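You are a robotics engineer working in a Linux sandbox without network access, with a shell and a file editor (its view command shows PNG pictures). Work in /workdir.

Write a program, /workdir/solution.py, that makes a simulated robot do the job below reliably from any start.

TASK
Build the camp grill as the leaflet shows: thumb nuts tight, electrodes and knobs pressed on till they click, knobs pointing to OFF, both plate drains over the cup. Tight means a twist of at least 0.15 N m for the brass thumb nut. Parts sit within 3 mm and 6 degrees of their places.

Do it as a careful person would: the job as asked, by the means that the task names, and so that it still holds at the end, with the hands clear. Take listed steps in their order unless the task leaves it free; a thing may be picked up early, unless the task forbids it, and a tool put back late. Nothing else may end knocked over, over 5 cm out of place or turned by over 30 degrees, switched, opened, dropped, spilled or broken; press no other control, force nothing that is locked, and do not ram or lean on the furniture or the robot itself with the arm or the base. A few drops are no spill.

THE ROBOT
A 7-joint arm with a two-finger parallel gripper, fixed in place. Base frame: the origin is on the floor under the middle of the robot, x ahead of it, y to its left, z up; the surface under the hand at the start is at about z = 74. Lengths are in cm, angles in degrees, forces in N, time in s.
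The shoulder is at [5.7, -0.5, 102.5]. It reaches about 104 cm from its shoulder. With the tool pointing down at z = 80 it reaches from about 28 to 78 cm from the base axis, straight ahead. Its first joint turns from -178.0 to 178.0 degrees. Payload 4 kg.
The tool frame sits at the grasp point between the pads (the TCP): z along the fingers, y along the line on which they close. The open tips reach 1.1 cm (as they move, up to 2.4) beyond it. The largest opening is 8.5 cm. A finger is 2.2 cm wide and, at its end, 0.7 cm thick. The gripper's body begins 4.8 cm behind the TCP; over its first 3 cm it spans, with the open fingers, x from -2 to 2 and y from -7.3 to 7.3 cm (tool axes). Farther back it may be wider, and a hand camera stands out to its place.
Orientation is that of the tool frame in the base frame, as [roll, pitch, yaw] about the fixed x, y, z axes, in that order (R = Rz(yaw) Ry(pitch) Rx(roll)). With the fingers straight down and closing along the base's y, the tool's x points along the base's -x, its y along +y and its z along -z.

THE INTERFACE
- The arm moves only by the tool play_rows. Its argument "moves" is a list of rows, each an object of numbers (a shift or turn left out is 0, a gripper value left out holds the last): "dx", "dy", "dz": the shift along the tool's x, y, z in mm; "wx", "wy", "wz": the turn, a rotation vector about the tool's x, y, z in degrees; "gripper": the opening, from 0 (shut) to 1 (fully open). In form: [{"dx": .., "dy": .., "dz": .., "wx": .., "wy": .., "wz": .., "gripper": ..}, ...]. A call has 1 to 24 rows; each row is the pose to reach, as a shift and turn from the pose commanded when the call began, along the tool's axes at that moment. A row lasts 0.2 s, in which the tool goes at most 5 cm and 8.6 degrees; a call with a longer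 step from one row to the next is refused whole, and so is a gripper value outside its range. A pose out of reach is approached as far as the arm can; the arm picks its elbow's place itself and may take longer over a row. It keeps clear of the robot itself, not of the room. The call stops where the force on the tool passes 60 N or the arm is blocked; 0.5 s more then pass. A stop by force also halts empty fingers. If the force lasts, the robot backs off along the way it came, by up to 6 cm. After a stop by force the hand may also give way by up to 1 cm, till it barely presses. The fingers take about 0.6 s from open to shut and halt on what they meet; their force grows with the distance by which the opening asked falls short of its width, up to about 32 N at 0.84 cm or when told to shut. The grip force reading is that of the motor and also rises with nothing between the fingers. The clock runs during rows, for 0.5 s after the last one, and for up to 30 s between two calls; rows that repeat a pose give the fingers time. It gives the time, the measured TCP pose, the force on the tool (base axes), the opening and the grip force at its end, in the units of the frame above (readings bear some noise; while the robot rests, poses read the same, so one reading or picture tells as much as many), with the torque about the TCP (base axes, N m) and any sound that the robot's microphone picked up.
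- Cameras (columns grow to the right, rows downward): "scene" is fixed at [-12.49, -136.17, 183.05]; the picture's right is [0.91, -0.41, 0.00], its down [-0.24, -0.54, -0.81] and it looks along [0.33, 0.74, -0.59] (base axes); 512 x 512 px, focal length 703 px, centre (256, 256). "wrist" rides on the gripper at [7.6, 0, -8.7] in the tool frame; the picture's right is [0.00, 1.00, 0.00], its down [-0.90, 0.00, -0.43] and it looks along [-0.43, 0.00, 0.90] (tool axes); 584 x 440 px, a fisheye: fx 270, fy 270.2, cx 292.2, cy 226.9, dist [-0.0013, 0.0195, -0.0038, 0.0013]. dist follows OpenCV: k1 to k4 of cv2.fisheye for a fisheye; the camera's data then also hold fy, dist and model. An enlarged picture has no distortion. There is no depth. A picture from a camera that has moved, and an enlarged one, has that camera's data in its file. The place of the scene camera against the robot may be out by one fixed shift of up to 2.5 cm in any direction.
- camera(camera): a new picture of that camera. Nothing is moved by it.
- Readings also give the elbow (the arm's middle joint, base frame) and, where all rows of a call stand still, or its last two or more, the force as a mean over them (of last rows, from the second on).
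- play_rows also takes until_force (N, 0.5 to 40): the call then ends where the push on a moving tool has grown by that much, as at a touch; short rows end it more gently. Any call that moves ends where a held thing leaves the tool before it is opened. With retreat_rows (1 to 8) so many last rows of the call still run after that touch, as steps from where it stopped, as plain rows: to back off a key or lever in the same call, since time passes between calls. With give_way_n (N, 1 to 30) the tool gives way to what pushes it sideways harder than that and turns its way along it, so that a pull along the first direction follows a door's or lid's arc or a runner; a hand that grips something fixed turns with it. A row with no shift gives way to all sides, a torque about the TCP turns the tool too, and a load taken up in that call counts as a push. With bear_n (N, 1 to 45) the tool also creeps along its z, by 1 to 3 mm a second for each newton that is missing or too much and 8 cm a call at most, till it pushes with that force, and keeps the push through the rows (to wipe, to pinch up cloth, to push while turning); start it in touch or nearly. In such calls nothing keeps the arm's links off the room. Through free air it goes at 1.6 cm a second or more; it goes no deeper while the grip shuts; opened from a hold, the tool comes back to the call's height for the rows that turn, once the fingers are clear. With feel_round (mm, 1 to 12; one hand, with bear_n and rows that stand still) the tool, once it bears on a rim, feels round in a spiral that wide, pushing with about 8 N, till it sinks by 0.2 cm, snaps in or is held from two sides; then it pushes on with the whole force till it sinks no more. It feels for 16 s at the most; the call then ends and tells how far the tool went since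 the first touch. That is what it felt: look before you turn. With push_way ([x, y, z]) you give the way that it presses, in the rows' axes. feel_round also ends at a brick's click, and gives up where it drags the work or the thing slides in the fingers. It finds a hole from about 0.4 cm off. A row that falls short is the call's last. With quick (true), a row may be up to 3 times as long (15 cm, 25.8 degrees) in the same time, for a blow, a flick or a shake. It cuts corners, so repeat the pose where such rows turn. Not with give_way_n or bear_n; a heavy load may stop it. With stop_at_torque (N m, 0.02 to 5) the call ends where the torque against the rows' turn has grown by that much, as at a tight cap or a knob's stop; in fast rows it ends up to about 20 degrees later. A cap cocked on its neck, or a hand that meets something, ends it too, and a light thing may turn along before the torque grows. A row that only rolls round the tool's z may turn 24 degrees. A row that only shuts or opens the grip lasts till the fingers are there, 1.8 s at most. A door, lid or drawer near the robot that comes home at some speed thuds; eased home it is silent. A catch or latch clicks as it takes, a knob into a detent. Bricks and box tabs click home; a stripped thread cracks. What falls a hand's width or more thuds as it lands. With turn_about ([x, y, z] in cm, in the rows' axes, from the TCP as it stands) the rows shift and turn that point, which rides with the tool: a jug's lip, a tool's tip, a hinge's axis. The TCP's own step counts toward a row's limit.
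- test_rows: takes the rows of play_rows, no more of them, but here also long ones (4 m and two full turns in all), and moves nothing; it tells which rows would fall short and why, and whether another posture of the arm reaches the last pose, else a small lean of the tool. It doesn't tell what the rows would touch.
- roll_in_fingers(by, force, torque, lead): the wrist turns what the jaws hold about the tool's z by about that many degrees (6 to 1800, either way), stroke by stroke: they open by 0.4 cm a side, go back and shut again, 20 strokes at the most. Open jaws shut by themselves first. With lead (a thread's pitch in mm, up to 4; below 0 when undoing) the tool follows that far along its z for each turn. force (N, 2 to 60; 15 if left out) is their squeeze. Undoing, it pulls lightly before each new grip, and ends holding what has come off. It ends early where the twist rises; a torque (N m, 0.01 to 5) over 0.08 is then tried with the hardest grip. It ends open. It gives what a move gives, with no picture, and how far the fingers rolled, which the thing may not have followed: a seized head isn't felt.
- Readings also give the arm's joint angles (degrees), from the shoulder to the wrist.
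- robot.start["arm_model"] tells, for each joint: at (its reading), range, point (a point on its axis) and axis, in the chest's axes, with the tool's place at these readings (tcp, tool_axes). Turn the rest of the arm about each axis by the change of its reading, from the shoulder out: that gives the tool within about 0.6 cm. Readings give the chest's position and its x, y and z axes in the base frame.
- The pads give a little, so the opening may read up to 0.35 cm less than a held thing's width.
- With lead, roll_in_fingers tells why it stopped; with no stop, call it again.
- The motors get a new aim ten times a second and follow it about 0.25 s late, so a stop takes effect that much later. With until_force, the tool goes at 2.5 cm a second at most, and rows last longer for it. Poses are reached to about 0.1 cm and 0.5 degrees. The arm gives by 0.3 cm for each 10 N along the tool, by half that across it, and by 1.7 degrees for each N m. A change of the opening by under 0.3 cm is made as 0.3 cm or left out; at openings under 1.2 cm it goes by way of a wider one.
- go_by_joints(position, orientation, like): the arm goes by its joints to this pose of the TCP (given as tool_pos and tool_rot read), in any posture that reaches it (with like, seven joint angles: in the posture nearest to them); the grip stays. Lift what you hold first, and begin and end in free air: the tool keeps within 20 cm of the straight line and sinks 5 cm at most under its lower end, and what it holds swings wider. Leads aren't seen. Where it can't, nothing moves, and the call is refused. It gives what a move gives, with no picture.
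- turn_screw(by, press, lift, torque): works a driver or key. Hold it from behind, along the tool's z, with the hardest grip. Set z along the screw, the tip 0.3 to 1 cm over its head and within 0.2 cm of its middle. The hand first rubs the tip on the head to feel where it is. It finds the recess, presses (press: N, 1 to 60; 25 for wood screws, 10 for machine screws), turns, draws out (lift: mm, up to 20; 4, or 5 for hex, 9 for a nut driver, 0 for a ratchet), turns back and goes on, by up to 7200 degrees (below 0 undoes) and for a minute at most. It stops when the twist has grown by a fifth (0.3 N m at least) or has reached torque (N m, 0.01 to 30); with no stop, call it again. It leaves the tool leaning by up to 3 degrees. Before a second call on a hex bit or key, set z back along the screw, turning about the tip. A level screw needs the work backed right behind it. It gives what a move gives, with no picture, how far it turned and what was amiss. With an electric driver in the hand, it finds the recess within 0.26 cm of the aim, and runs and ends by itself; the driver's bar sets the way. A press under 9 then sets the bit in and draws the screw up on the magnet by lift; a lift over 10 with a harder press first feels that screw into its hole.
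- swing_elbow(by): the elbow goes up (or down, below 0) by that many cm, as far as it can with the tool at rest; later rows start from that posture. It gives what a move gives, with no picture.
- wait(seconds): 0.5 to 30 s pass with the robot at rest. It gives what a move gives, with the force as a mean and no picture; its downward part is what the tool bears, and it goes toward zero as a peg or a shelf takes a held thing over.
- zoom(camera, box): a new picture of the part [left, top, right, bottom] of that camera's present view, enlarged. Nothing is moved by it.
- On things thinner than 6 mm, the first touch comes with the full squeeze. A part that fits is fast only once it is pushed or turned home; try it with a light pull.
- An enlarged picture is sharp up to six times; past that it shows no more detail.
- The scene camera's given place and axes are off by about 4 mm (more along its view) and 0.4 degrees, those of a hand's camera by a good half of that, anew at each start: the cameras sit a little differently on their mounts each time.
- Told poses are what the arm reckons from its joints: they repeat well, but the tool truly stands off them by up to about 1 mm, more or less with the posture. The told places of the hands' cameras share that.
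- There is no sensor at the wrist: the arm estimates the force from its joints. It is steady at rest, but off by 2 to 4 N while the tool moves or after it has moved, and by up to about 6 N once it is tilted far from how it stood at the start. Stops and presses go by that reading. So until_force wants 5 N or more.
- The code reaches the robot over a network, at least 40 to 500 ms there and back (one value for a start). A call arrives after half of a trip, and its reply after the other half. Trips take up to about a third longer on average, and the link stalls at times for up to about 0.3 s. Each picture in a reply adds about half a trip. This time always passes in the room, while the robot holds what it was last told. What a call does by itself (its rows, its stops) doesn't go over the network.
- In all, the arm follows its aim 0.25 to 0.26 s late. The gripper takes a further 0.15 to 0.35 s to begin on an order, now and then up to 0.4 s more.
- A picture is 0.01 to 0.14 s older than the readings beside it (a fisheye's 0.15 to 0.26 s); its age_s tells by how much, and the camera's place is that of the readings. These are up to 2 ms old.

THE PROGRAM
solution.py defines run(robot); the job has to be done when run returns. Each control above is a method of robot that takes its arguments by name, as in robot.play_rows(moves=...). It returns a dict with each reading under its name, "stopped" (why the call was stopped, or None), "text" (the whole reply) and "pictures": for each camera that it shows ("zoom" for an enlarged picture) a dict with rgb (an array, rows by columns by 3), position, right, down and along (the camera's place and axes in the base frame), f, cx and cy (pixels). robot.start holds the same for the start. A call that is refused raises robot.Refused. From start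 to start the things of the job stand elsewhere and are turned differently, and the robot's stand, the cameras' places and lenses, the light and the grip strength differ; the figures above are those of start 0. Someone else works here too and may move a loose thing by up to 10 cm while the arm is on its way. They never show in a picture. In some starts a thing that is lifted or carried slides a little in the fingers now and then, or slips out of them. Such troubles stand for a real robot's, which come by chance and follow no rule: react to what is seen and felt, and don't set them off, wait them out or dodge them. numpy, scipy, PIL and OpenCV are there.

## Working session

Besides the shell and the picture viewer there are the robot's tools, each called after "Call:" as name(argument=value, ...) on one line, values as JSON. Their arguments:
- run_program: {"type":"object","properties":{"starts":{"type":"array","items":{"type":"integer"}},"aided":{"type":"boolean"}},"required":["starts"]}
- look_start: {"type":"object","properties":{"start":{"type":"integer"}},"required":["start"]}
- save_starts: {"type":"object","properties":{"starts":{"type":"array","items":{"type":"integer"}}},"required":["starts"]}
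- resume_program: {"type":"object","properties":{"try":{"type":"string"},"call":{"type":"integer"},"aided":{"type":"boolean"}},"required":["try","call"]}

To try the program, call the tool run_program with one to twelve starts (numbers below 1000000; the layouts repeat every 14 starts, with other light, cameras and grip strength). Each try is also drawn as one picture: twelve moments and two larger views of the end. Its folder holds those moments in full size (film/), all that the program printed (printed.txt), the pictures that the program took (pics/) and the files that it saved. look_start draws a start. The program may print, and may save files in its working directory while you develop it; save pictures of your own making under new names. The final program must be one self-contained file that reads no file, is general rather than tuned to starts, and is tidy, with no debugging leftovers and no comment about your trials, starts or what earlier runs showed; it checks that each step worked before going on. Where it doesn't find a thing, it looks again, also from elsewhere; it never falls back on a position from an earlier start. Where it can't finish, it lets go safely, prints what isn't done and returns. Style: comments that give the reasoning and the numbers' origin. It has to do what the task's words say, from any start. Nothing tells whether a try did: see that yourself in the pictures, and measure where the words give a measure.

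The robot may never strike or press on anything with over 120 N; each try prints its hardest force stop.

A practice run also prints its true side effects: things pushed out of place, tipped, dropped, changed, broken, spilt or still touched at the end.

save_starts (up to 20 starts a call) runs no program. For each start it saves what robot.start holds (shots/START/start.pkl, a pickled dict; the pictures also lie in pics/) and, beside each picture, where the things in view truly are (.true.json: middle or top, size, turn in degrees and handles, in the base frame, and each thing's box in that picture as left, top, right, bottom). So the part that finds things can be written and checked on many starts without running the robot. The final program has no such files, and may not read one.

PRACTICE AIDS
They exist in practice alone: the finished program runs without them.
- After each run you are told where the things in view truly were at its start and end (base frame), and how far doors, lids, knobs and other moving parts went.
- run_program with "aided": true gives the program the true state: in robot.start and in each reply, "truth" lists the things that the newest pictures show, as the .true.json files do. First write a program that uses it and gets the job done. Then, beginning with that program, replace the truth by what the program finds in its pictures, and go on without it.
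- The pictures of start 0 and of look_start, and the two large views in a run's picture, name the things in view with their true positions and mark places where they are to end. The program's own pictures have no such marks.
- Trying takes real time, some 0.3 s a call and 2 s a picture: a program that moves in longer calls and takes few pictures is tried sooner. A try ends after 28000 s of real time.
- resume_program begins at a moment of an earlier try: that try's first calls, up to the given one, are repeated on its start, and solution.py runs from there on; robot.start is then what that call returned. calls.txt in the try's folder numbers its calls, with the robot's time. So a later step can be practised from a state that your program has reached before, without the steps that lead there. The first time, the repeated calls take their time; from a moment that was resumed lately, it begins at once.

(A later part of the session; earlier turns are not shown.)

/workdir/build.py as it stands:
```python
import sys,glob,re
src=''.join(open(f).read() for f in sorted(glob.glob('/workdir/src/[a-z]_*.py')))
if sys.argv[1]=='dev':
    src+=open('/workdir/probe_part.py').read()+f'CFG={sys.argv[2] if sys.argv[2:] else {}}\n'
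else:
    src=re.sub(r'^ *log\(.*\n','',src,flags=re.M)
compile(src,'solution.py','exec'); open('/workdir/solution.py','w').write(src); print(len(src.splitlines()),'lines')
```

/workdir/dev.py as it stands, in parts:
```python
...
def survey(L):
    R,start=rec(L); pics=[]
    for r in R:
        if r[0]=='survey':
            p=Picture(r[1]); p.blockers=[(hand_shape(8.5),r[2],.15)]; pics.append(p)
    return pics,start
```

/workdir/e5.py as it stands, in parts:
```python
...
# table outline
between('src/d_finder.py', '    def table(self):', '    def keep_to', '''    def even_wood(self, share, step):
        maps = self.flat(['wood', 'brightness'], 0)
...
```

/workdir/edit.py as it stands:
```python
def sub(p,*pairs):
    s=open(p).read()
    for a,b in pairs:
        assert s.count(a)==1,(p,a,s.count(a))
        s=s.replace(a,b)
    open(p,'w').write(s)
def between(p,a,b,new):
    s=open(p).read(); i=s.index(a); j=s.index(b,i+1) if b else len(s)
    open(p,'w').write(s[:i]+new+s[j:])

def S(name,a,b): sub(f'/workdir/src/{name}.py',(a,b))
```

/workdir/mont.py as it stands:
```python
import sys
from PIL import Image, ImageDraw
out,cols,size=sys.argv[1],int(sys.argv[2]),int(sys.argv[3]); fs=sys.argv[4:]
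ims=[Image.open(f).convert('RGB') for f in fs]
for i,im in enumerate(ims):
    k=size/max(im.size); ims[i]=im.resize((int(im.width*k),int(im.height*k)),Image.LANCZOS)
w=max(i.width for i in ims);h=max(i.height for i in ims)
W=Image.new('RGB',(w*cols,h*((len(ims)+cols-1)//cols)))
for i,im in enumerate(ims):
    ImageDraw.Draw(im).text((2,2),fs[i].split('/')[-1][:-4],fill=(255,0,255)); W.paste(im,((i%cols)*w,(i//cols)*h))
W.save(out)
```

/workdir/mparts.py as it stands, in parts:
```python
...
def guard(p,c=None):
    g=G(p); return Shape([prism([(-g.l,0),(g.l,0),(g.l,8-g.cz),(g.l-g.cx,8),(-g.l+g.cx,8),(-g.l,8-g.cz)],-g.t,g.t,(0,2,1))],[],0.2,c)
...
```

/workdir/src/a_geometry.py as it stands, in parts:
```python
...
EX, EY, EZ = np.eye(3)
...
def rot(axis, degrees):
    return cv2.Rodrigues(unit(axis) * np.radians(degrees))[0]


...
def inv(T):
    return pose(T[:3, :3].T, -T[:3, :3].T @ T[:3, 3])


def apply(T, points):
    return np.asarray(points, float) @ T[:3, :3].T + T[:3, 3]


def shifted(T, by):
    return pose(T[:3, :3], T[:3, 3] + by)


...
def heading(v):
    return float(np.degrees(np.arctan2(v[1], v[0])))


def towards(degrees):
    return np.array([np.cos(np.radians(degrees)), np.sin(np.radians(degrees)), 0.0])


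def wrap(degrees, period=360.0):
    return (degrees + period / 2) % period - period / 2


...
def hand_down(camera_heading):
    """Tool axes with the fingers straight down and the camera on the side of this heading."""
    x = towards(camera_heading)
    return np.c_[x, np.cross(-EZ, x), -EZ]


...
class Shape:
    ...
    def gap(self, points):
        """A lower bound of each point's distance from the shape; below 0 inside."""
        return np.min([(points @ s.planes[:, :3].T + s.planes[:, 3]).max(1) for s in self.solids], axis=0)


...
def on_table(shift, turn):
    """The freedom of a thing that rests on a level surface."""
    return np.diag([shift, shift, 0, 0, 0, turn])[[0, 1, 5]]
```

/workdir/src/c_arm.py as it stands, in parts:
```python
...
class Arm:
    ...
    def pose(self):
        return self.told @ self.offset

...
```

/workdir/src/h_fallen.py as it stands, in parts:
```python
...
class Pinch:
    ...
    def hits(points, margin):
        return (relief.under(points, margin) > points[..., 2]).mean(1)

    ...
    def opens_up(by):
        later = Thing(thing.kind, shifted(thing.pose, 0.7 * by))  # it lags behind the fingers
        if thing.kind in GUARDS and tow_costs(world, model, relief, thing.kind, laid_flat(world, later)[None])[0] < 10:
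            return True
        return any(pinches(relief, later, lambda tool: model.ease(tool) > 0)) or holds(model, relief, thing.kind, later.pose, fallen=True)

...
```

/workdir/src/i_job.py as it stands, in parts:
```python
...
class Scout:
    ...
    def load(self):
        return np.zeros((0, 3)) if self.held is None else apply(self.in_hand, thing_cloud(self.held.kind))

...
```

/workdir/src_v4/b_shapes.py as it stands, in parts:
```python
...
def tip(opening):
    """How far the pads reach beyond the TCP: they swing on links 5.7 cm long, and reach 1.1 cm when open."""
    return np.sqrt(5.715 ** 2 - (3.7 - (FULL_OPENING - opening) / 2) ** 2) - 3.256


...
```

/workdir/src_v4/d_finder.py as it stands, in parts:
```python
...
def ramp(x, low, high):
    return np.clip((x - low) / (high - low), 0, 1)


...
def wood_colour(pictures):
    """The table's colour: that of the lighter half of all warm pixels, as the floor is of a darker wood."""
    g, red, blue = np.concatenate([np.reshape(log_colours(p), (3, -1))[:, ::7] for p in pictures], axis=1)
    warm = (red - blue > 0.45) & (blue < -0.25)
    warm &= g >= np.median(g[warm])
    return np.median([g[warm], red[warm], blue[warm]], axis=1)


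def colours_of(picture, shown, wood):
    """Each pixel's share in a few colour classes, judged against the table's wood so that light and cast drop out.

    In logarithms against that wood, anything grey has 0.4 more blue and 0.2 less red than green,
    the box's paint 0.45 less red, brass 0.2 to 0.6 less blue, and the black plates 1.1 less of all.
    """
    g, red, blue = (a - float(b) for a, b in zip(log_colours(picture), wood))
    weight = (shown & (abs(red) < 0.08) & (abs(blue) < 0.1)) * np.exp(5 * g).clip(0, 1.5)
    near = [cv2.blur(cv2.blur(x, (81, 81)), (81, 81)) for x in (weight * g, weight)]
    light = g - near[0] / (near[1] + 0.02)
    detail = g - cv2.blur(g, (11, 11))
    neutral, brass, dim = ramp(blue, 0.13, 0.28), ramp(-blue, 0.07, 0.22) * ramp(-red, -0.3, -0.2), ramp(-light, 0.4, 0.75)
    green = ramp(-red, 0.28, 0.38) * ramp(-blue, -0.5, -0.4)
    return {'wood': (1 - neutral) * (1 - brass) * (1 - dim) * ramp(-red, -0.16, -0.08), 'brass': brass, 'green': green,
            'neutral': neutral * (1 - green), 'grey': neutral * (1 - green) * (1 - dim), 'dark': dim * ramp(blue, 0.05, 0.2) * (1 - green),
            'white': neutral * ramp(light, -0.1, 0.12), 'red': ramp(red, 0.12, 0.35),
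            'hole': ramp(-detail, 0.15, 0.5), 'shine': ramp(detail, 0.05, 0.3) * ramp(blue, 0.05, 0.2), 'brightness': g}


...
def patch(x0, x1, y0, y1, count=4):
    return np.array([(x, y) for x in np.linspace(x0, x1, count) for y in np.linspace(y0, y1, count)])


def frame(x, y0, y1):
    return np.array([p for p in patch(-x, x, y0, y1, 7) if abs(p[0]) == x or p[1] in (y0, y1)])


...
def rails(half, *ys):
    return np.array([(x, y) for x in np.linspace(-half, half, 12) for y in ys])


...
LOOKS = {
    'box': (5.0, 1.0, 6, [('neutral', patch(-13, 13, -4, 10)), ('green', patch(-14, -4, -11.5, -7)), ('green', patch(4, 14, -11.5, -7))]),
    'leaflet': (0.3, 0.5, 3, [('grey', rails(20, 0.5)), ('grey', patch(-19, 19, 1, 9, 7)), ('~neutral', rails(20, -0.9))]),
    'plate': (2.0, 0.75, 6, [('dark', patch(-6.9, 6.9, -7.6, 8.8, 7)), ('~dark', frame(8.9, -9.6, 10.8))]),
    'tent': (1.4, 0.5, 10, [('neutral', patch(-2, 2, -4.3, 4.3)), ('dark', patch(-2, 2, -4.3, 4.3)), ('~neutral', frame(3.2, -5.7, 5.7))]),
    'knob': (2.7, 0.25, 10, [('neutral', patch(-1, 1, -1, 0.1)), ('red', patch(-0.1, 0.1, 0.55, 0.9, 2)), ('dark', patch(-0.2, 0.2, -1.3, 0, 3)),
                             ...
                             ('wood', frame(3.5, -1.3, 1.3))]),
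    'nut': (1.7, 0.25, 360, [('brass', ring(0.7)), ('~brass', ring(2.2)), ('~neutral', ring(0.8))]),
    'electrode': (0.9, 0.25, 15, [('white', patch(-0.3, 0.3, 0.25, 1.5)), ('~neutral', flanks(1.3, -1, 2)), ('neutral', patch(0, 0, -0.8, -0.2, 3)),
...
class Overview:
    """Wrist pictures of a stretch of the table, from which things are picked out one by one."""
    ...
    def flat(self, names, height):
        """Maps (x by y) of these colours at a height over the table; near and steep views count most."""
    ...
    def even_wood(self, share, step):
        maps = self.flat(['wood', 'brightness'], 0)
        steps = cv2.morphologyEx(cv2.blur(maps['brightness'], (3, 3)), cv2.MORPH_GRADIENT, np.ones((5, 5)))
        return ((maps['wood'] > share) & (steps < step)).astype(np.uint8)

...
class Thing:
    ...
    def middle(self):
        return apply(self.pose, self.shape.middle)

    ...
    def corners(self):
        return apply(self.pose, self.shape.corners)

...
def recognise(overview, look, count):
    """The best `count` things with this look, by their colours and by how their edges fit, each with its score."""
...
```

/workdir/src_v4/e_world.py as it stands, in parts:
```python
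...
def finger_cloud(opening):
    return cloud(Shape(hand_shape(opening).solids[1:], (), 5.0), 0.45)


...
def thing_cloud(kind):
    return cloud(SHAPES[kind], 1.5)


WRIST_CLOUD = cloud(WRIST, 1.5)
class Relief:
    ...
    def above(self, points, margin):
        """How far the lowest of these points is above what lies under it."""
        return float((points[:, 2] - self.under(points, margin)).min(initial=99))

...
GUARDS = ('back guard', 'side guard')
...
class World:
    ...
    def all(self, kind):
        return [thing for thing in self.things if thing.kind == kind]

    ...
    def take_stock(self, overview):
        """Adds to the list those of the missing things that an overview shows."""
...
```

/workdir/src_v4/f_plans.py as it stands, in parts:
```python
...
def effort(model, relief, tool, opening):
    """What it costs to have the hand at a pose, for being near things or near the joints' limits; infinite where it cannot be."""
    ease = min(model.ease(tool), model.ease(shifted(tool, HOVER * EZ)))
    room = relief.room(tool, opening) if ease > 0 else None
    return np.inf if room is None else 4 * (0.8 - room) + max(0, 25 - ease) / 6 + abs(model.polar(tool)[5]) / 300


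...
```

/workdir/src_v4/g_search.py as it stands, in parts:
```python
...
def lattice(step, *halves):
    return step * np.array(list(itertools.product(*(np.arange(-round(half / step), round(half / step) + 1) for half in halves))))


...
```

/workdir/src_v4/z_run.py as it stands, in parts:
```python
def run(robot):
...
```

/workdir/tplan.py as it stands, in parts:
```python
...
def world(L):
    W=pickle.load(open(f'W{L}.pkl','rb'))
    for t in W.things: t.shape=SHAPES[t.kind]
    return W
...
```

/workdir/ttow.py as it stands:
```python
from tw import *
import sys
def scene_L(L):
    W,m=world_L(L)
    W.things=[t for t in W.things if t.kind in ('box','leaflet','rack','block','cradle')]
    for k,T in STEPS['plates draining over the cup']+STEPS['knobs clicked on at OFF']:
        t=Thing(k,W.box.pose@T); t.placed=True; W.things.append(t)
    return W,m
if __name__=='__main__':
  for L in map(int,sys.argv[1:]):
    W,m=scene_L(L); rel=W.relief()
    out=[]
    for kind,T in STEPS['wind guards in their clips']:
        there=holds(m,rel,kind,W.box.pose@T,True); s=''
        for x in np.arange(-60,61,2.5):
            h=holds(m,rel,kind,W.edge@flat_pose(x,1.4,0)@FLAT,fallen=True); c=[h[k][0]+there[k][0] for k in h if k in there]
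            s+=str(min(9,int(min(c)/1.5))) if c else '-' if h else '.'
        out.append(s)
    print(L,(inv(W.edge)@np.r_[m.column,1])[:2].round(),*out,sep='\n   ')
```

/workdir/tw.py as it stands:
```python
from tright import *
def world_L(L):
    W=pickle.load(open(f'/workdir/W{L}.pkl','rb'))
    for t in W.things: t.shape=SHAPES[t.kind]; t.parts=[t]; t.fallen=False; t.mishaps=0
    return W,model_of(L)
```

```bash
cd /workdir && grep -v "found\|fits\|  fine" runs/033_start16/log.txt | cut -c1-210 | head -90
```

```text
[27] mount (-0.05 0.03 -0.04) (-0.02 -0.09 -0.01) pads (0.00 -0.14 0.27) 0.75 box (47.84 9.25 73.69) -86.43
[28] == wind guards in their clips 3
[28] take back guard (0) (49.07 67.91 82.73 0.00 0.00 -23.56) -> (10.48 54.99 86.13 0.00 0.00 83.09)
[32] inspect back guard (0.05 -0.12 0.01) (-3.04 -1.45 0.06) 0.75
[34] down -0.07 (0.00 -0.00 -0.07)
[35] width 0.29 36.60
[40] DROP 13 26 (60.10 26.27 91.11)
[40] TROUBLE practice drop t 93.00 z 91.38 F (-0.40 0.80 -0.10) Tz -0.18 w 0.00  
[48]   truth (((66.00 26.20 75.60) 111)) cpu 5.58
[48] wide back guard (60.11 26.28) 0.86 (65.94 26.22 75.31)
[48] wide back guard (60.11 26.28) 0.86 (65.93 26.22 75.31)
[48] wide back guard (60.11 26.28) 0.71 (65.93 26.22 75.32)
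[48] wide back guard (60.11 26.28) 0.71 (65.93 26.22 75.32)
[48] wide back guard (60.11 26.28) 0.71 (65.93 26.22 75.32)
[48] wide back guard (60.11 26.28) 0.36 (66.20 27.93 75.37)
[48] wide back guard (60.11 26.28) 0.34 (65.50 23.58 75.37)
[48] wide back guard (60.11 26.28) 0.22 (58.47 27.27 75.52)
[48] wide back guard (60.11 26.28) 0.21 (58.88 27.19 74.62)
[48] wide back guard (60.11 26.28) 0.12 (44.69 36.56 81.19)
[48] wide back guard (60.11 26.28) 0.10 (62.24 26.53 72.93)
[54]   truth (((66.00 26.20 75.60) 111)) cpu 2.95
[54] examine back guard 1.04 (65.98 26.21 75.22) (0.05 -0.01 -0.09) tilt 110.72
[60]   truth (((66.00 26.20 75.60) 111)) cpu 3.17
[60] examine back guard 1.04 (65.95 26.23 75.31) (-0.04 0.02 0.09) tilt 111.10
[64] drawn 0.00 (23.63 65.43 78.46 0.00 0.00 -0.00) (1.25 2.17 0.00) (0.00 0.00 0.00) got (1.32 2.11 -1.77) (-0.28 -0.12 -0.10) t 141.50 z 76.71 F (-1.30 -3.40 6.70) Tz -0.07 w 0.00  
[71]   truth (((67.30 27.50 74.10) 90)) cpu 3.26
[71] examine back guard 1.28 (67.34 27.57 73.91) (0.73 0.29 -0.51) tilt 90.73
[75] drawn 8.53 (24.82 66.30 75.09 0.00 0.00 -37.63) (0.94 -23.19 0.00) (0.00 0.00 12.92) got (1.17 -22.87 -0.08) (0.53 -0.66 13.00) t 168.10 z 75.33 F (0.30 2.90 5.80) Tz -0.22 w 8.61  
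[82]   truth (((68.50 5.00 74.10) 90)) cpu 2.91
[82] examine back guard 0.92 (68.42 5.03 73.89) (-0.14 0.05 0.04) tilt 90.05
[86] drawn 8.53 (4.69 61.42 75.09 0.00 0.00 -4.92) (-0.06 -22.88 0.00) (0.00 0.00 0.34) got (0.05 -22.71 -0.05) (0.40 -0.30 0.10) t 193.10 z 75.36 F (-1.10 1.30 8.60) Tz -0.25 w 8.61  
[93]   truth (((68.50 -17.60 74.10) 90)) cpu 3.21
[93] examine back guard 0.99 (68.50 -17.54 73.87) (0.03 0.13 0.02) tilt 89.94
[97] drawn 8.53 (-15.98 63.76 75.09 0.00 0.00 15.92) (-2.01 -14.28 0.00) (0.00 0.00 -59.84) got (-1.73 -14.09 -0.05) (0.17 -0.34 -59.50) t 219.00 z 75.37 F (-0.30 2.60 7.20) Tz 0.01 w 8.61  
[104]   truth (((66.30 -32.40 74.10) 90)) cpu 3.41
[104] examine back guard 1.00 (66.30 -32.39 73.91) (0.13 0.28 0.09) tilt 90.29
[108] drawn 8.53 (-27.84 67.36 75.09 0.00 0.00 -24.44) (-20.42 -15.53 0.00) (0.00 0.00 2.39) got (-20.07 -15.56 0.00) (-0.34 -0.53 2.90) t 245.90 z 75.38 F (3.60 0.90 8.00) Tz -0.18 w 8.58  
[115]   truth (((46.30 -47.80 74.10) 90)) cpu 3.23
[115] examine back guard 0.84 (46.19 -47.71 73.87) (-0.09 0.21 -0.05) tilt 89.91
[119] drawn 8.53 (-49.91 61.19 75.09 0.00 0.00 0.55) (-6.07 -0.33 0.00) (-0.00 -0.00 -90.53) got (-6.19 -0.50 -0.06) (-0.00 -0.00 -90.50) t 271.80 z 75.33 F (-3.50 0.60 7.00) Tz 0.05 w 8.64  
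[126]   truth (((39.10 -48.20 74.10) 90)) cpu 3.54
[126] examine back guard 0.90 (39.08 -48.20 73.90) (0.74 -0.16 0.10) tilt 89.86
[130] drawn 8.53 (-54.47 57.98 75.09 0.00 0.00 113.25) (-2.60 -0.52 0.00) (0.00 0.00 -48.67) got (-2.23 -0.66 -0.04) (-0.20 -0.26 -48.50) t 301.90 z 75.37 F (4.50 0.20 5.70) Tz -0.33 w 8.58  
[137]   truth (((36.60 -48.40 74.10) 90)) cpu 3.70
[137] examine back guard 0.99 (36.54 -48.30 73.92) (0.28 -0.23 0.06) tilt 90.09
[141] drawn 8.53 (-56.52 57.38 75.09 0.00 0.00 78.55) (-8.05 0.14 0.00) (0.00 0.00 -11.92) got (-7.82 -0.07 -0.05) (-0.61 -0.07 -11.60) t 331.00 z 75.34 F (4.30 -0.10 7.40) Tz -0.13 w 8.61  
[148]   truth (((28.80 -48.40 74.10) 90)) cpu 3.42
[148] examine back guard 0.97 (28.68 -48.32 73.91) (0.04 -0.19 0.04) tilt 90.23
[148] take fallen back guard Grasp 0.30 (-69.55 51.08 73.89 82.61 -36.43 -23.63) -> (8.98 54.84 86.33 14.93 -1.41 84.59) tilt 0.00
[151] down 0.00 (-0.00 -0.01 -0.02)
[152] width 0.32 36.50
[159] in hand (0.11 0.07 0.00) (0.17 -0.05 -0.18) 0.79 0.00
[159] sight (-0.01 0.00 0.05) -0.03 0.53
[160] aim (0 0) (0.02 0.01 2.48) (-0.06 0.12 0.38)
[162] landed 0.32 (0.00 0.02) t 381.70 z 86.95 F (0.60 -0.40 0.10) Tz 0.06 w 0.29  S
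[169] sight (-0.00 0.00 0.04) -0.00 0.58
[169] check back guard (0.10 -0.02 0.09) (-4.51 0.13 0.00) 0.77
[169] == wind guards in their clips 2
[169] take side guard (1) (54.83 69.73 82.93 -7.34 -13.08 -29.32) -> (31.05 49.15 86.33 -6.92 -13.31 -27.47)
[173] inspect side guard (0.13 -0.16 0.01) (-2.98 -1.42 0.07) 0.78
[175] down -0.01 (-0.01 -0.00 -0.01)
[176] width 0.29 35.70
[181] DROP 12 22 (49.43 33.70 88.34)
[181] TROUBLE practice drop t 411.80 z 88.60 F (0.70 -0.30 0.40) Tz -0.12 w 0.00  
[189]   truth (((54.20 35.40 75.20) 90) ((49.00 54.50 78.60) 4)) cpu 5.55
[189] wide side guard (50.86 33.96) 0.97 (54.17 35.40 75.03)
[189] wide side guard (50.86 33.96) 0.97 (54.17 35.40 75.03)
[189] wide side guard (50.86 33.96) 0.96 (54.16 35.40 75.02)
[189] wide side guard (50.86 33.96) 0.75 (54.17 35.41 75.03)
[189] wide side guard (50.86 33.96) 0.75 (54.17 35.41 75.03)
[189] wide side guard (50.86 33.96) 0.75 (54.15 35.40 75.02)
[189] wide side guard (50.86 33.96) 0.26 (37.27 38.96 72.70)
[189] wide side guard (50.86 33.96) 0.25 (37.47 38.92 73.03)
[189] wide side guard (50.86 33.96) 0.22 (35.97 38.81 74.38)
[189] wide side guard (50.86 33.96) 0.17 (36.20 38.68 75.32)
[189] wide side guard (50.86 33.96) -0.00 (38.77 38.25 82.33)
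[195]   truth (((54.20 35.40 75.20) 90)) cpu 2.66
[195] examine side guard 1.10 (54.21 35.40 74.99) (0.04 -0.00 -0.03) tilt 89.49
[201]   truth (((54.20 35.40 75.20) 90)) cpu 2.61
[201] examine side guard 1.04 (54.21 35.39 74.91) (0.01 -0.01 -0.08) tilt 89.51
[205] drawn 0.00 (36.27 59.80 77.53 0.00 0.00 0.00) (2.50 0.00 0.00) (0.00 0.00 0.00) got (2.28 0.14 -0.02) (0.44 0.08 0.30) t 459.00 z 77.80 F (-3.80 -0.20 8.40) Tz -0.15 w 0.00  
[212]   truth (((56.50 35.60 75.20) 90)) cpu 2.75
[212] examine side guard 0.88 (56.49 35.61 75.01) (1.14 0.14 0.10) tilt 89.25
[216] drawn 0.00 (34.45 62.93 77.65 0.00 0.00 60.74) (-10.39 6.00 0.00) (0.00 0.00 0.00) got (-10.02 6.13 -0.02) (0.19 -0.99 -0.50) t 486.50 z 77.79 F (3.50 -1.40 6.70) Tz -0.11 w 0.00  
[223]   truth (((47.20 41.30 75.20) 90) ((49.00 54.50 78.60) 4)) cpu 4.09
[223] examine side guard 0.89 (47.22 41.33 75.05) (-4.28 2.65 0.07) tilt 89.36
[228] drawn 0.00 (44.11 59.37 77.69 0.00 0.00 -89.04) (10.39 -6.00 0.00) (0.00 0.00 0.00) got (10.14 -5.66 -0.01) (0.14 -0.28 -0.10) t 519.50 z 77.80 F (-3.60 2.80 6.80) Tz -0.16 w 0.00  
[235]   truth (((57.00 35.80 75.20) 90)) cpu 4.80
[235] examine side guard 0.85 (57.00 35.82 75.08) (4.71 -2.69 0.03) tilt 89.56
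[239] drawn 0.00 (33.64 64.65 77.70 0.00 0.00 31.44) (-12.00 0.00 0.00) (0.00 0.00 0.00) got (-11.57 0.13 0.01) (0.29 -0.57 -0.20) t 550.50 z 77.80 F (4.70 -0.30 7.00) Tz 0.10 w 0.00  
```

```bash
cd /workdir && grep -v "found\|fits\|  fine" runs/033_start25/log.txt | cut -c1-210 | head -40
```

```text
[27] mount (-0.03 -0.06 -0.09) (0.02 0.24 0.07) pads (0.10 0.04 0.13) 0.83 box (54.19 23.09 73.87) -178.48
[28] == wind guards in their clips 3
[28] take back guard (2) (57.63 71.08 83.11 -10.86 -10.34 133.60) -> (12.28 51.13 86.51 2.80 14.74 -10.75)
[33] inspect back guard (0.00 -0.27 0.01) (-3.39 -0.67 -0.34) 0.71
[35] down -0.05 (0.04 -0.05 -0.06)
[36] width 0.29 27.90
[42] DROP 17 35 (56.65 31.84 93.42)
[42] TROUBLE practice drop t 109.00 z 93.56 F (-0.10 1.20 1.90) Tz 0.02 w 0.00  
[50]   truth (((55.00 41.30 77.80) 90)) cpu 5.96
[50] wide back guard (56.50 31.29) 0.80 (55.10 41.39 77.84)
[50] wide back guard (56.50 31.29) 0.80 (55.10 41.39 77.84)
[50] wide back guard (56.50 31.29) 0.65 (55.10 41.38 77.85)
[50] wide back guard (56.50 31.29) 0.65 (55.10 41.38 77.85)
[50] wide back guard (56.50 31.29) 0.65 (55.10 41.38 77.85)
[50] wide back guard (56.50 31.29) 0.26 (55.44 41.04 76.48)
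[50] wide back guard (56.50 31.29) 0.19 (47.32 40.46 76.83)
[50] wide back guard (56.50 31.29) 0.19 (51.28 40.23 73.89)
[50] wide back guard (56.50 31.29) 0.18 (60.70 40.71 74.39)
[50] wide back guard (56.50 31.29) 0.17 (54.89 41.79 80.49)
[50] wide back guard (56.50 31.29) 0.17 (60.78 39.03 74.90)
[56]   truth (((55.00 41.30 77.80) 90)) cpu 3.26
[56] examine back guard 1.15 (55.12 41.38 77.80) (0.03 -0.00 -0.03) tilt 89.77
[62]   truth (((55.00 41.30 77.80) 90)) cpu 3.58
[62] examine back guard 1.15 (55.11 41.40 77.79) (-0.01 0.02 -0.01) tilt 89.77
[66] drawn 0.00 (40.13 64.24 80.77 0.00 0.00 -0.00) (-5.00 0.00 0.00) (0.00 0.00 0.00) got (-4.81 0.02 -0.84) (1.14 0.05 0.30) t 163.40 z 79.75 F (-0.10 1.20 4.50) Tz -0.08 w 0.00  
[73]   truth (((54.50 41.40 77.90) 82)) cpu 4.39
[73] examine back guard 0.97 (54.67 41.50 77.90) (1.96 0.06 0.53) tilt 81.03
[76] drawn 0.00 (40.45 63.96 80.84 0.00 0.00 -30.00) (4.33 2.50 0.00) (0.00 0.00 0.00) got (4.07 2.53 -0.42) (-0.04 0.20 0.10) t 191.20 z 79.97 F (-4.30 0.70 5.80) Tz -0.10 w 0.00  
[83]   truth (((57.30 43.30 77.60) 90)) cpu 4.34
[83] examine back guard 1.05 (57.46 43.33 77.53) (0.76 0.56 -0.16) tilt 89.52
[87] drawn 0.00 (40.10 67.27 80.37 0.00 0.00 -30.00) (-5.00 0.00 0.00) (0.00 0.00 0.00) got (-4.93 0.00 -0.46) (0.03 -0.20 0.10) t 220.90 z 79.71 F (1.10 0.50 2.20) Tz 0.02 w 0.00  
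[94]   truth (((53.00 43.60 77.10) 92)) cpu 4.68
[94] examine back guard 0.92 (53.12 43.67 77.06) (-1.88 0.34 -0.24) tilt 92.15
[94] TROUBLE the hand cannot get at the back guard t 230.40 z 94.97 F (0.50 1.20 1.00) Tz -0.17 w 8.53  
[102]   truth (((53.00 43.60 77.10) 92)) cpu 3.52
[102] examine back guard 1.09 (53.12 43.67 77.03) (0.00 0.00 -0.03) tilt 92.18
[102] TROUBLE the hand cannot get at the back guard t 247.50 z 92.25 F (0.80 1.40 0.70) Tz 0.08 w 8.53  
[110]   truth (((53.00 43.60 77.10) 92)) cpu 3.58
[110] examine back guard 1.09 (53.11 43.68 77.05) (-0.01 0.01 0.02) tilt 92.31
[110] TROUBLE the hand cannot get at the back guard t 263.30 z 92.26 F (1.00 0.60 0.20) Tz -0.01 w 8.53  
```

View /workdir/runs/033_start16/film.png

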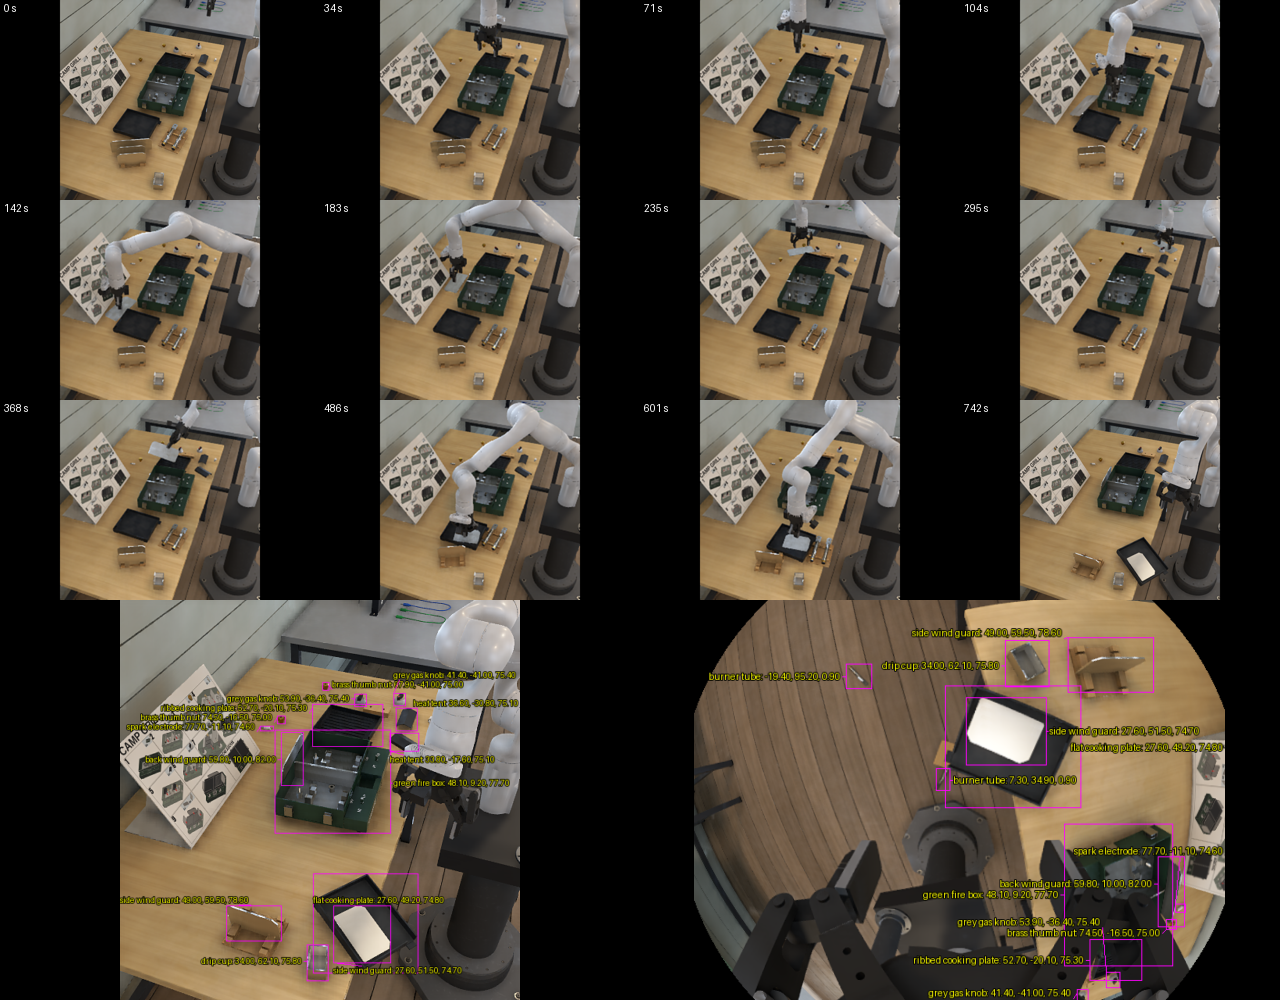

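```bash
cd /workdir && cat > tlast.py <<'EOF'
from tw import *
def records(run):
    f=open(f'runs/{run}/searches.pkl','rb'); out=[]
    while True:
        try: out.append(pickle.load(f))
        except EOFError: return out
def world_at(run,n):
    r=[r for r in records(run) if r[0]==n][-1]; L=int(run.split('start')[1])%14; W,m=world_L(L)
    W.things=[]
    for k,T,pl in r[5]:
        t=Thing(k,T); t.placed=pl; W.things.append(t)
    W.box=W.things[0]; W.level=r[6]; W.edge[2,3]=r[6]; W.table,W.bare,W.plain=r[8:11]
    th=Thing(r[1],r[12][0][1]); th.fallen=True; W.things.append(th)
    return W,m,th
EOF
cat > /tmp/t.py <<'EOF'
from tlast import *
W,m,th=world_at('033_start25',94)
relief,whole=W.relief(th),W.relief(); points,tips=apply(th.pose,thing_cloud(th.kind)),finger_cloud(0.0); bearing=heading(th.middle-m.column)
print(apply(inv(W.box.pose),th.corners).round(1)[:6], relief.above(points,0.0))
n=[0,0,0]
for point,turn,lean in itertools.product(th.middle+lattice(.2*th.shape.radius,*[.6*th.shape.radius]*2,0),range(-150,151,30),(0,20,40)):
    R=rot(EZ,bearing)@rot(EY,-lean)@hand_down(turn); T=pose(R,point-tip(0)*R[:,2]); T=shifted(T,-whole.above(apply(T,tips),0.)*EZ)
    a=relief.above(apply(T,tips),.4)>.1; b=th.shape.gap(apply(inv(th.pose)@T,tips[tips[:,2]>1.5])).min()<.3
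    n[0]+=a; n[1]+=a and b; n[2]+=a and b and np.isfinite(effort(m,relief,T,0.))
print(n)
sunk=min(0,relief.above(points,0.))-.3
for way in range(0,360,30): print(way,[round(relief.above(points+d*towards(way),0.),1) for d in (.5,1,1.5,2.5,5)])
EOF
PYTHONPATH=.:$PYTHONPATH python3 /tmp/t.py
```

```text
[[  6.3 -28.4   1.7]
 [  2.6 -11.3   5.2]
 [ -4.  -12.7   5. ]
 [ -5.  -14.    4.7]
 [ -1.8 -28.8   1.7]
 [ -0.4 -29.7   1.5]] 0.06675092882541378
[1348, np.int64(1328), np.int64(901)]
0 [0.1, 0.1, -0.5, -0.5, -0.6]
30 [0.1, 0.1, 0.1, -1.5, -1.0]
60 [0.1, 0.1, -1.5, 0.3, -0.8]
90 [0.1, -1.5, -1.5, 0.3, 0.9]
120 [-0.4, -0.4, -1.5, -1.3, -1.0]
150 [-0.4, -0.4, -0.4, -1.5, -1.3]
180 [-0.4, -0.4, -0.4, -0.5, -0.5]
210 [-0.4, -0.7, -0.4, -0.5, -0.9]
240 [-0.7, -0.7, -0.7, -0.9, -1.3]
270 [-0.7, -0.7, -0.9, -0.9, -2.6]
300 [-0.7, -0.7, -0.7, -0.9, -1.3]
330 [-0.6, -0.7, -0.7, -0.7, -0.9]
```

```bash
cd /workdir && cat > /tmp/e3.py <<'EOF'
from edit import *
between('src/h_fallen.py','    sunk = min(0, relief','    def opens_up(','''    sunk = min(0, relief.above(points, 0.0)) - 0.3
    for far, way in itertools.product((2.5, 5, 8, 12), rng.permutation(12) * 30):
        stages = np.outer(np.arange(0.5, far + 0.1, 0.5), towards(way))
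        climb = np.ceil(max(0, *(sunk - relief.above(points + by, 0.0) for by in stages)))
        if world.on_table(thing.middle + stages[-1], -4):
            strokes += itertools.islice(((climb, T, stages[-1]) for T in presses[:40]
                                         if all(np.isfinite(effort(model, relief, shifted(T, by), 0.0)) for by in stages[::-2])), 1)
    strokes = [(T, by) for climb, T, by in strokes if climb == min(stroke[0] for stroke in strokes)]

''')
S('h_fallen',"    if guard.kind not in GUARDS or guard.corners[:, 2].max() > world.level + 2.2:","    if guard.kind not in GUARDS or (np.percentile(guard.corners[:, 2], (0, 100)) > world.level + np.array([0.4, 2.2])).any():")
EOF
PYTHONPATH=. python3 /tmp/e3.py; cat > /tmp/t.py <<'EOF'
from dev import *
ims=[]
for L in (7,13):
    pics,start=survey(L); cal=pickle.load(open('cal14.pkl','rb'))[L]
    for p in pics: p.mount=cal[1]
    W=pickle.load(open(f'W{L}.pkl','rb')); c=apply(W.edge,np.array([-28,14,0.]))
    wood=wood_colour(pics); O=Overview(pics,c-20,c+20,cal[0][2,3],wood)
    mp=O.flat(['wood','brightness','hole'],0.5); b=mp['brightness']
    row=[(np.exp(b)*170).clip(0,255),mp['hole']*255,O.even_wood(.7,.11)*255.]
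    ims.append(np.concatenate(row,1))
cv2.imwrite('pics/cr.png',cv2.resize(np.concatenate(ims).astype(np.uint8),None,fx=2.5,fy=2.5))
EOF
PYTHONPATH=.:$PYTHONPATH python3 /tmp/t.py
```

```text
(no output)
```

View /workdir/pics/cr.png

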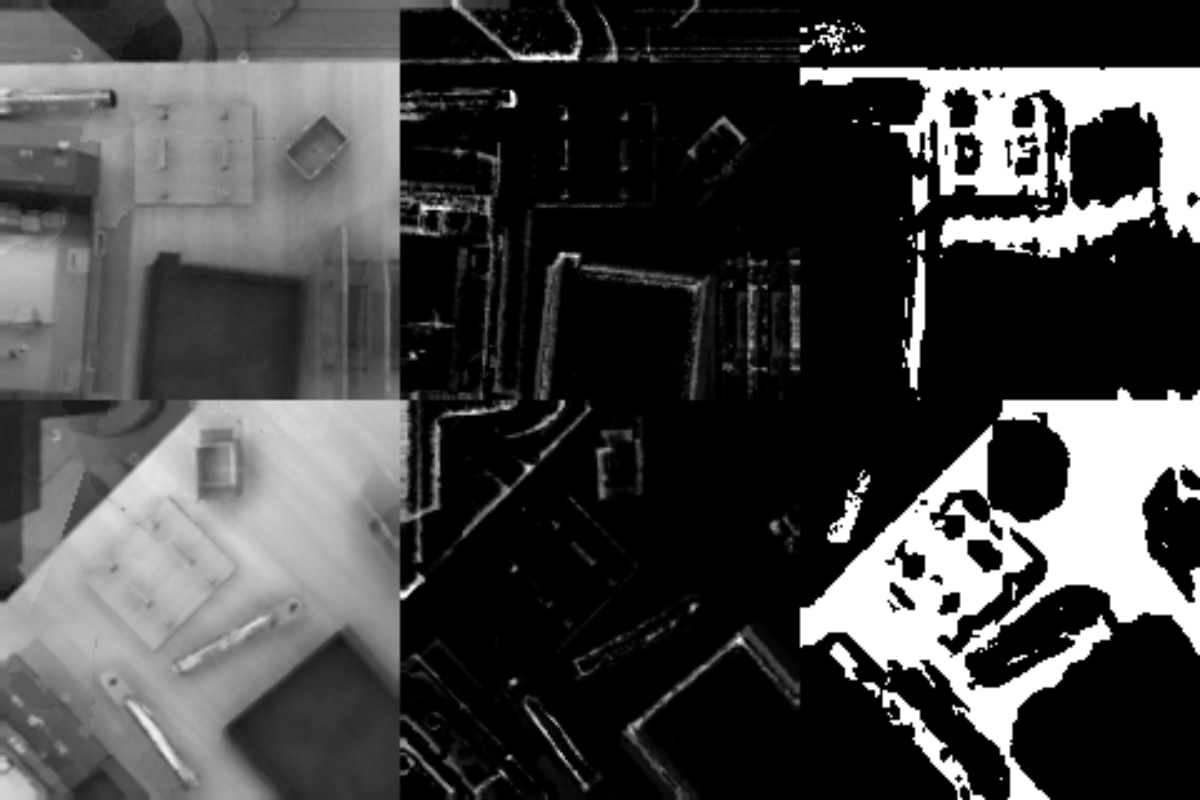

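```bash
cd /workdir && cat > /tmp/t.py <<'EOF'
from dev import *
import time,dev
dev.log=lambda *a:0
for L in map(int,sys.argv[1:]):
    pics,start=survey(L); cal=pickle.load(open('cal14.pkl','rb'))[L]
    for p in pics: p.mount=cal[1]
    wood=wood_colour(pics); O=Overview(pics,(-40,-100),(120,110),cal[0][2,3],wood)
    W=World(Thing('box',cal[0]),wood,O); W.take_stock(O)
    LOOKS['cradle']=(0.8,0.5,6,[('wood',patch(-4.4,4.4,-5.4,5.4,6)),('~hole',patch(-0.5,0.5,-2,2)),('faint',rails(4.2,-3.5,-2.5,2.5,3.5)),('faint',frame(5.1,-6.1,6.1))])
    for p in pics:
        g=p.colours['brightness']; p.colours['faint']=cv2.dilate(ramp(cv2.blur(g,(11,11))-cv2.blur(g,(2,2)),0.04,0.15),np.ones((3,3)))*p.colours['wood']
    t0=time.time(); f=recognise(O,'cradle',3)
    print(L,[(round(s,2),apply(inv(W.edge),t.middle)[:2].round(0).tolist(),round(wrap(heading(t.pose[:3,0])-heading(W.edge[:3,0]),180))) for s,t in f],round(time.time()-t0))
EOF
export PYTHONPATH=.:$PYTHONPATH; python3 /tmp/t.py 7 0 1 2 3 4 5 & python3 /tmp/t.py 13 6 8 9 10 11 12; wait
```

```text
7 [(np.float64(0.09), [-27.0, 9.0], 90), (np.float64(0.03), [29.0, 66.0], 89), (np.float64(0.01), [-26.0, 18.0], -3)] 3
0 [(np.float64(0.01), [12.0, 66.0], -81), (np.float64(0.01), [-29.0, 9.0], -84), (np.float64(0.01), [21.0, 68.0], 1)] 3
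1 [(np.float64(0.04), [34.0, 66.0], 86), (np.float64(0.01), [32.0, 54.0], 85), (np.float64(0.01), [-17.0, 67.0], 4)] 3
2 [(np.float64(0.02), [14.0, 67.0], 1), (np.float64(0.01), [-48.0, 66.0], 90), (np.float64(0.01), [-39.0, 66.0], -77)] 3
3 [(np.float64(0.07), [-30.0, 14.0], 83), (np.float64(0.02), [-59.0, 67.0], -3), (np.float64(0.02), [28.0, 66.0], 88)] 3
4 [(np.float64(0.02), [9.0, 66.0], -9), (np.float64(0.01), [-42.0, 66.0], -74), (np.float64(0.01), [15.0, 68.0], -12)] 3
5 [(np.float64(0.03), [-29.0, 67.0], 0), (np.float64(0.02), [60.0, 67.0], 0), (np.float64(0.02), [53.0, 65.0], 67)] 3
13 [(np.float64(0.08), [-27.0, 9.0], -90), (np.float64(0.03), [38.0, 67.0], -7), (np.float64(0.02), [48.0, 67.0], 1)] 3
6 [(np.float64(0.03), [-26.0, 5.0], -89), (np.float64(0.03), [26.0, 67.0], -3), (np.float64(0.02), [-60.0, 68.0], -2)] 3
8 [(np.float64(0.04), [-32.0, 9.0], -82), (np.float64(0.02), [-33.0, 68.0], 7), (np.float64(0.01), [20.0, 66.0], -89)] 4
9 [(np.float64(0.03), [39.0, 67.0], -4), (np.float64(0.02), [35.0, 52.0], 88), (np.float64(0.01), [-59.0, 67.0], -6)] 3
10 [(np.float64(0.03), [-26.0, 9.0], -85), (np.float64(0.01), [-39.0, 68.0], 8), (np.float64(0.01), [13.0, 66.0], -88)] 3
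11 [(np.float64(0.04), [-29.0, 8.0], -84), (np.float64(0.04), [-26.0, 66.0], 83), (np.float64(0.01), [26.0, 67.0], 6)] 3
12 [(np.float64(0.06), [-28.0, 9.0], -82), (np.float64(0.03), [-30.0, 67.0], -1), (np.float64(0.02), [-43.0, 67.0], -7)] 2
```

```bash
cd /workdir && cat > /tmp/e4.py <<'EOF'
from edit import *
S('d_finder',"""'hole': ramp(-detail, 0.15, 0.5), 'shine'""","""'hole': ramp(-detail, 0.15, 0.5), 'shade': cv2.dilate(ramp(-cv2.blur(detail, (2, 2)), 0.04, 0.15), np.ones((3, 3))) * (1 - neutral),
            'shine'""")
S('d_finder',"""    'nut': (1.7, 0.25, 360,""","""    'cradle': (0.8, 0.5, 6, [('wood', patch(-4.4, 4.4, -5.4, 5.4, 6)), ('~shade', patch(-3, 3, -1.2, 1.2)), ('shade', frame(5.1, -6.1, 6.1)),
                             ('shade', rails(4.2, -3.5, -2.5)), ('shade', rails(4.2, 2.5, 3.5))]),
    'nut': (1.7, 0.25, 360,""")
EOF
python3 /tmp/e4.py; cat > /tmp/t.py <<'EOF'
from dev import *
import time,dev
dev.log=lambda *a:0
for L in map(int,sys.argv[1:]):
    pics,start=survey(L); cal=pickle.load(open('cal14.pkl','rb'))[L]
    for p in pics: p.mount=cal[1]
    wood=wood_colour(pics); O=Overview(pics,(-40,-100),(120,110),cal[0][2,3],wood)
    W=World(Thing('box',cal[0]),wood,O); W.take_stock(O)
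    t0=time.time(); f=recognise(O,'cradle',3)
    print(L,[(int(1000*s),apply(inv(W.edge),t.middle)[:2].round(0).tolist(),round(wrap(heading(t.pose[:3,0])-heading(W.edge[:3,0]),180))) for s,t in f],round(time.time()-t0))
EOF
export PYTHONPATH=.:$PYTHONPATH; python3 /tmp/e4.py 2>/dev/null; grep -c "'shade'" src/d_finder.py; python3 /tmp/t.py 7 0 1 2 3 4 5 & python3 /tmp/t.py 13 6 8 9 10 11 12; wait
```

```text
3
7 [(60, [-27.0, 9.0], 90), (7, [29.0, 66.0], 86)] 2
0 [(27, [-30.0, 14.0], -85), (6, [12.0, 67.0], -80), (5, [-29.0, 67.0], -90)] 3
1 [(8, [34.0, 66.0], -89), (7, [-59.0, 29.0], -1), (5, [-59.0, 38.0], 1)] 3
2 [(3, [13.0, 67.0], -84), (3, [4.0, 67.0], 81), (3, [-40.0, 67.0], -62)] 3
3 [(43, [-30.0, 14.0], 83), (7, [21.0, 67.0], 86), (5, [31.0, 66.0], 87)] 3
4 [(29, [-27.0, 9.0], 87), (5, [2.0, 66.0], -32), (3, [-42.0, 67.0], -36)] 3
5 [(6, [58.0, 65.0], -87), (2, [21.0, 66.0], 87), (1, [-27.0, 66.0], -90)] 3
13 [(51, [-27.0, 9.0], 90), (7, [35.0, 67.0], 78), (4, [50.0, 68.0], -79)] 2
6 [(16, [-26.0, 5.0], -89), (4, [26.0, 66.0], -76)] 2
8 [(21, [-32.0, 9.0], -82), (4, [19.0, 66.0], -80), (4, [-60.0, 34.0], 0)] 3
9 [(6, [37.0, 66.0], -81), (3, [36.0, 54.0], 13)] 2
10 [(16, [-26.0, 9.0], -85), (5, [10.0, 67.0], -73), (4, [-32.0, 67.0], -75)] 3
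11 [(19, [-29.0, 8.0], -84), (9, [-26.0, 66.0], -74), (3, [-34.0, 67.0], 77)] 3
12 [(30, [-28.0, 9.0], -82), (7, [8.0, 67.0], 84), (3, [23.0, 67.0], 83)] 2
```

```bash
cd /workdir && cat > /tmp/e5.py <<'EOF'
from edit import *
S('e_world',"'block': 1, 'nut': 2, 'electrode': 2}","'block': 1, 'nut': 2, 'electrode': 2, 'cradle': 1}")
S('e_world',"'electrode': 0.06})","'electrode': 0.06, 'cradle': 0.016})")
S('i_job',"""        # Wood on wood hardly shows from afar; but a burner that lies high tells where its cradle is, but for which of two notches.
        if thing.kind == 'burner' and 1.2 < thing.middle[2] - world.level < 1.8 and not world.all('cradle'):
""","""        # A full cradle hardly shows from afar; but a burner that lies high tells where it is, but for which of two notches.
        if thing.kind == 'burner' and 1.2 < thing.middle[2] - world.level < 1.8:
            world.things = [other for other in world.things if other.kind != 'cradle']
""")
S('h_fallen',"""    # Where no plain wood was seen, there may be a low stand that is not on the maps.
    unsure = KDTree(world.bare[world.plain]).query(middles)[0].clip(1.5, 7)
    return 0.4 * unsure + 20 * hits(sheet, 1.6) + 300 * hits(sheet, 0.0) + 30 * cramped + 10 * (abs(reach - 49) - 20).clip(0) + \\
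        6 * ~world.on_table(middles, -6)
""","""    return 1 + 30 * hits(sheet, 1.6) + 600 * hits(sheet, 0.0) + 30 * cramped + 10 * (abs(reach - 49) - 20).clip(0) + 6 * ~world.on_table(middles, -6)
""")
S('a_geometry',"ConvexHull, KDTree","ConvexHull")
S('h_fallen',"thing_cloud(kind)[::3]","thing_cloud(kind)")
EOF
export PYTHONPATH=.:$PYTHONPATH; python3 /tmp/e5.py; python3 -c "
from dev import *
print(len(thing_cloud('back guard')),len(thing_cloud('side guard')),len(WRIST_CLOUD),len(finger_cloud(8.53)))"
python3 tfind.py 0 1 2 3 4 5 6 > /tmp/a.txt & python3 tfind.py 7 8 9 10 11 12 13 > /tmp/b.txt; wait; cat /tmp/a.txt /tmp/b.txt | grep -v edge | sed 's/.*cra/cra/' | cut -c1-100
sed -i "s/'block','cradle')\]/'block','cradle')]/" ttow.py; python3 ttow2.py 1 0 3 7 > /tmp/a.txt & python3 ttow2.py 1 10 12 13 > /tmp/b.txt; wait; cat /tmp/a.txt /tmp/b.txt | cut -c1-70; python3 mont.py pics/towm.png 3 420 pics/tow0.png pics/tow3.png pics/tow7.png pics/tow10.png pics/tow12.png pics/tow13.png
```

```text
140 96 896 1542
cra 0.03 [] 25.5
cradle'] 24.3
cradle'] 23.4
cra 0.04 [] 26.1
cra 0.03 [] 27.5
cradle'] 26.6
cra 0.02 [] 25.6
cra 0.06 [] 24.5
cra 0.02 [] 23.3
cradle'] 24.6
cra 0.02 [burner 0.7 5][nut 0.1 -14][] 26.6
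cra 0.02 [] 26.2
cra 0.03 [] 27.8
cra 0.05 [nut 0.3 -25][] 23.8
0 back r59 tow10 tow10 tow10 tow8 tow4 PLAN 12 g0 [-70.  37.  74.  84.
0 side r55 tow10 tow10 tow10 tow10 tow4 PLAN 12 g0 [-70.  37.  74.  84
0 side r55 tow9 shove2 tow10 tow10 tow8 tow4 PLAN 13 g0 [-70.  37.  74
3 back r65 tow10 tow10 tow6 PLAN 17 g3 [ 74.  42.  74. -89. -10.   6.]
3 side r64 tow10 tow10 tow9 tow4 PLAN 14 g0 [ 73.  43.  74. -80. -41. 
3 side r79 shove12 shove8 tow10 tow10 tow4 PLAN 14 g2 [ 70.  37.  74. 
7 back r56 tow10 tow10 tow10 tow9 tow4 PLAN 14 g0 [-60.  36.  74.  85.
7 side r51 tow10 tow10 tow10 tow9 tow4 PLAN 14 g0 [-60.  36.  74.  85.
7 side r63 tow10 tow10 tow4 tow4 PLAN 14 g0 [-60.  36.  74.  85. -31. 
10 back r60 tow10 tow10 tow3 tow4 PLAN 15 g0 [ 75.  51.  74. -82. -38.
10 side r57 tow10 tow3 tow4 PLAN 14 g0 [ 74.  46.  74. -81. -40.  26.]
10 side r56 tow10 tow4 PLAN 14 g0 [ 74.  46.  74. -81. -40.  26.] J[11
12 back r74 shove8 tow10 tow10 tow7 tow4 PLAN 15 g1 [ 79.  63.  74. -8
12 side r69 tow10 tow4 PLAN 15 g0 [ 79.  66.  74. -84. -33.  22.] J[10
12 side r69 tow10 tow5 tow4 PLAN 16 g0 [ 79.  66.  74. -84. -33.  22.]
13 back r58 tow10 tow5 tow4 PLAN 14 g0 [103.  47.  74. -84. -33.  22.]
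13 side r57 tow10 tow5 tow4 PLAN 15 g2 [102.  45.  74. -79. -42.  28.]
13 side r57 tow7 tow4 PLAN 15 g2 [102.  45.  74. -79. -42.  28.] J[144
```

View /workdir/pics/towm.png

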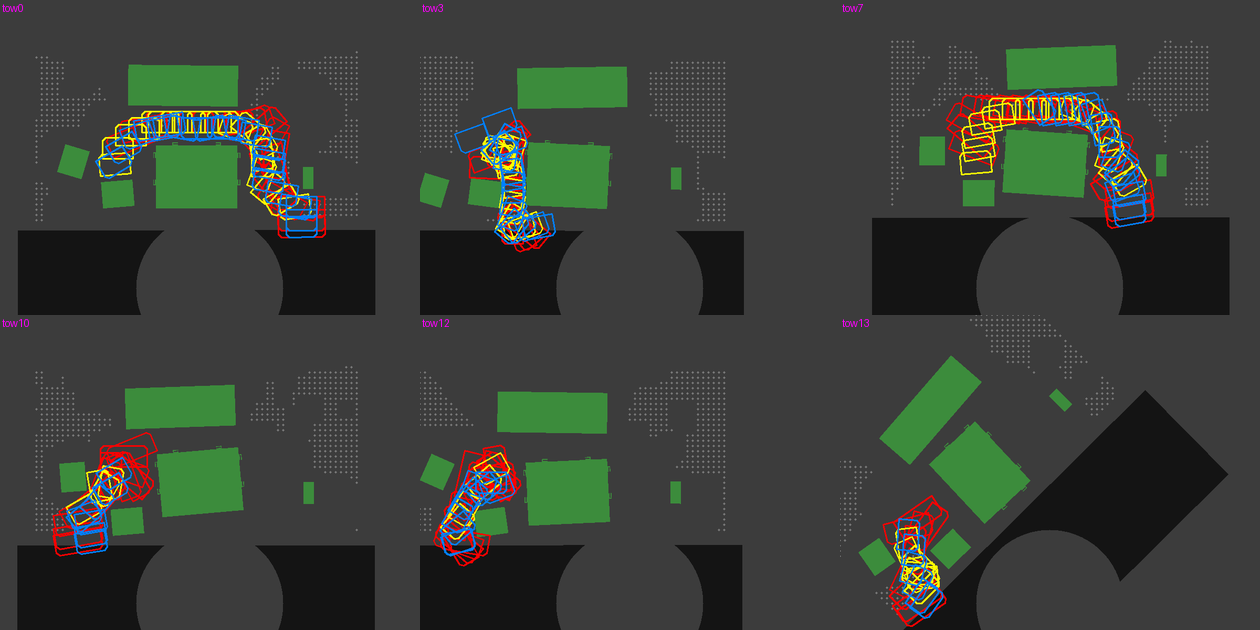

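```bash
cd /workdir && python3 build.py dev "{'*':('2789','9')}"
```

```text
2590 lines
```

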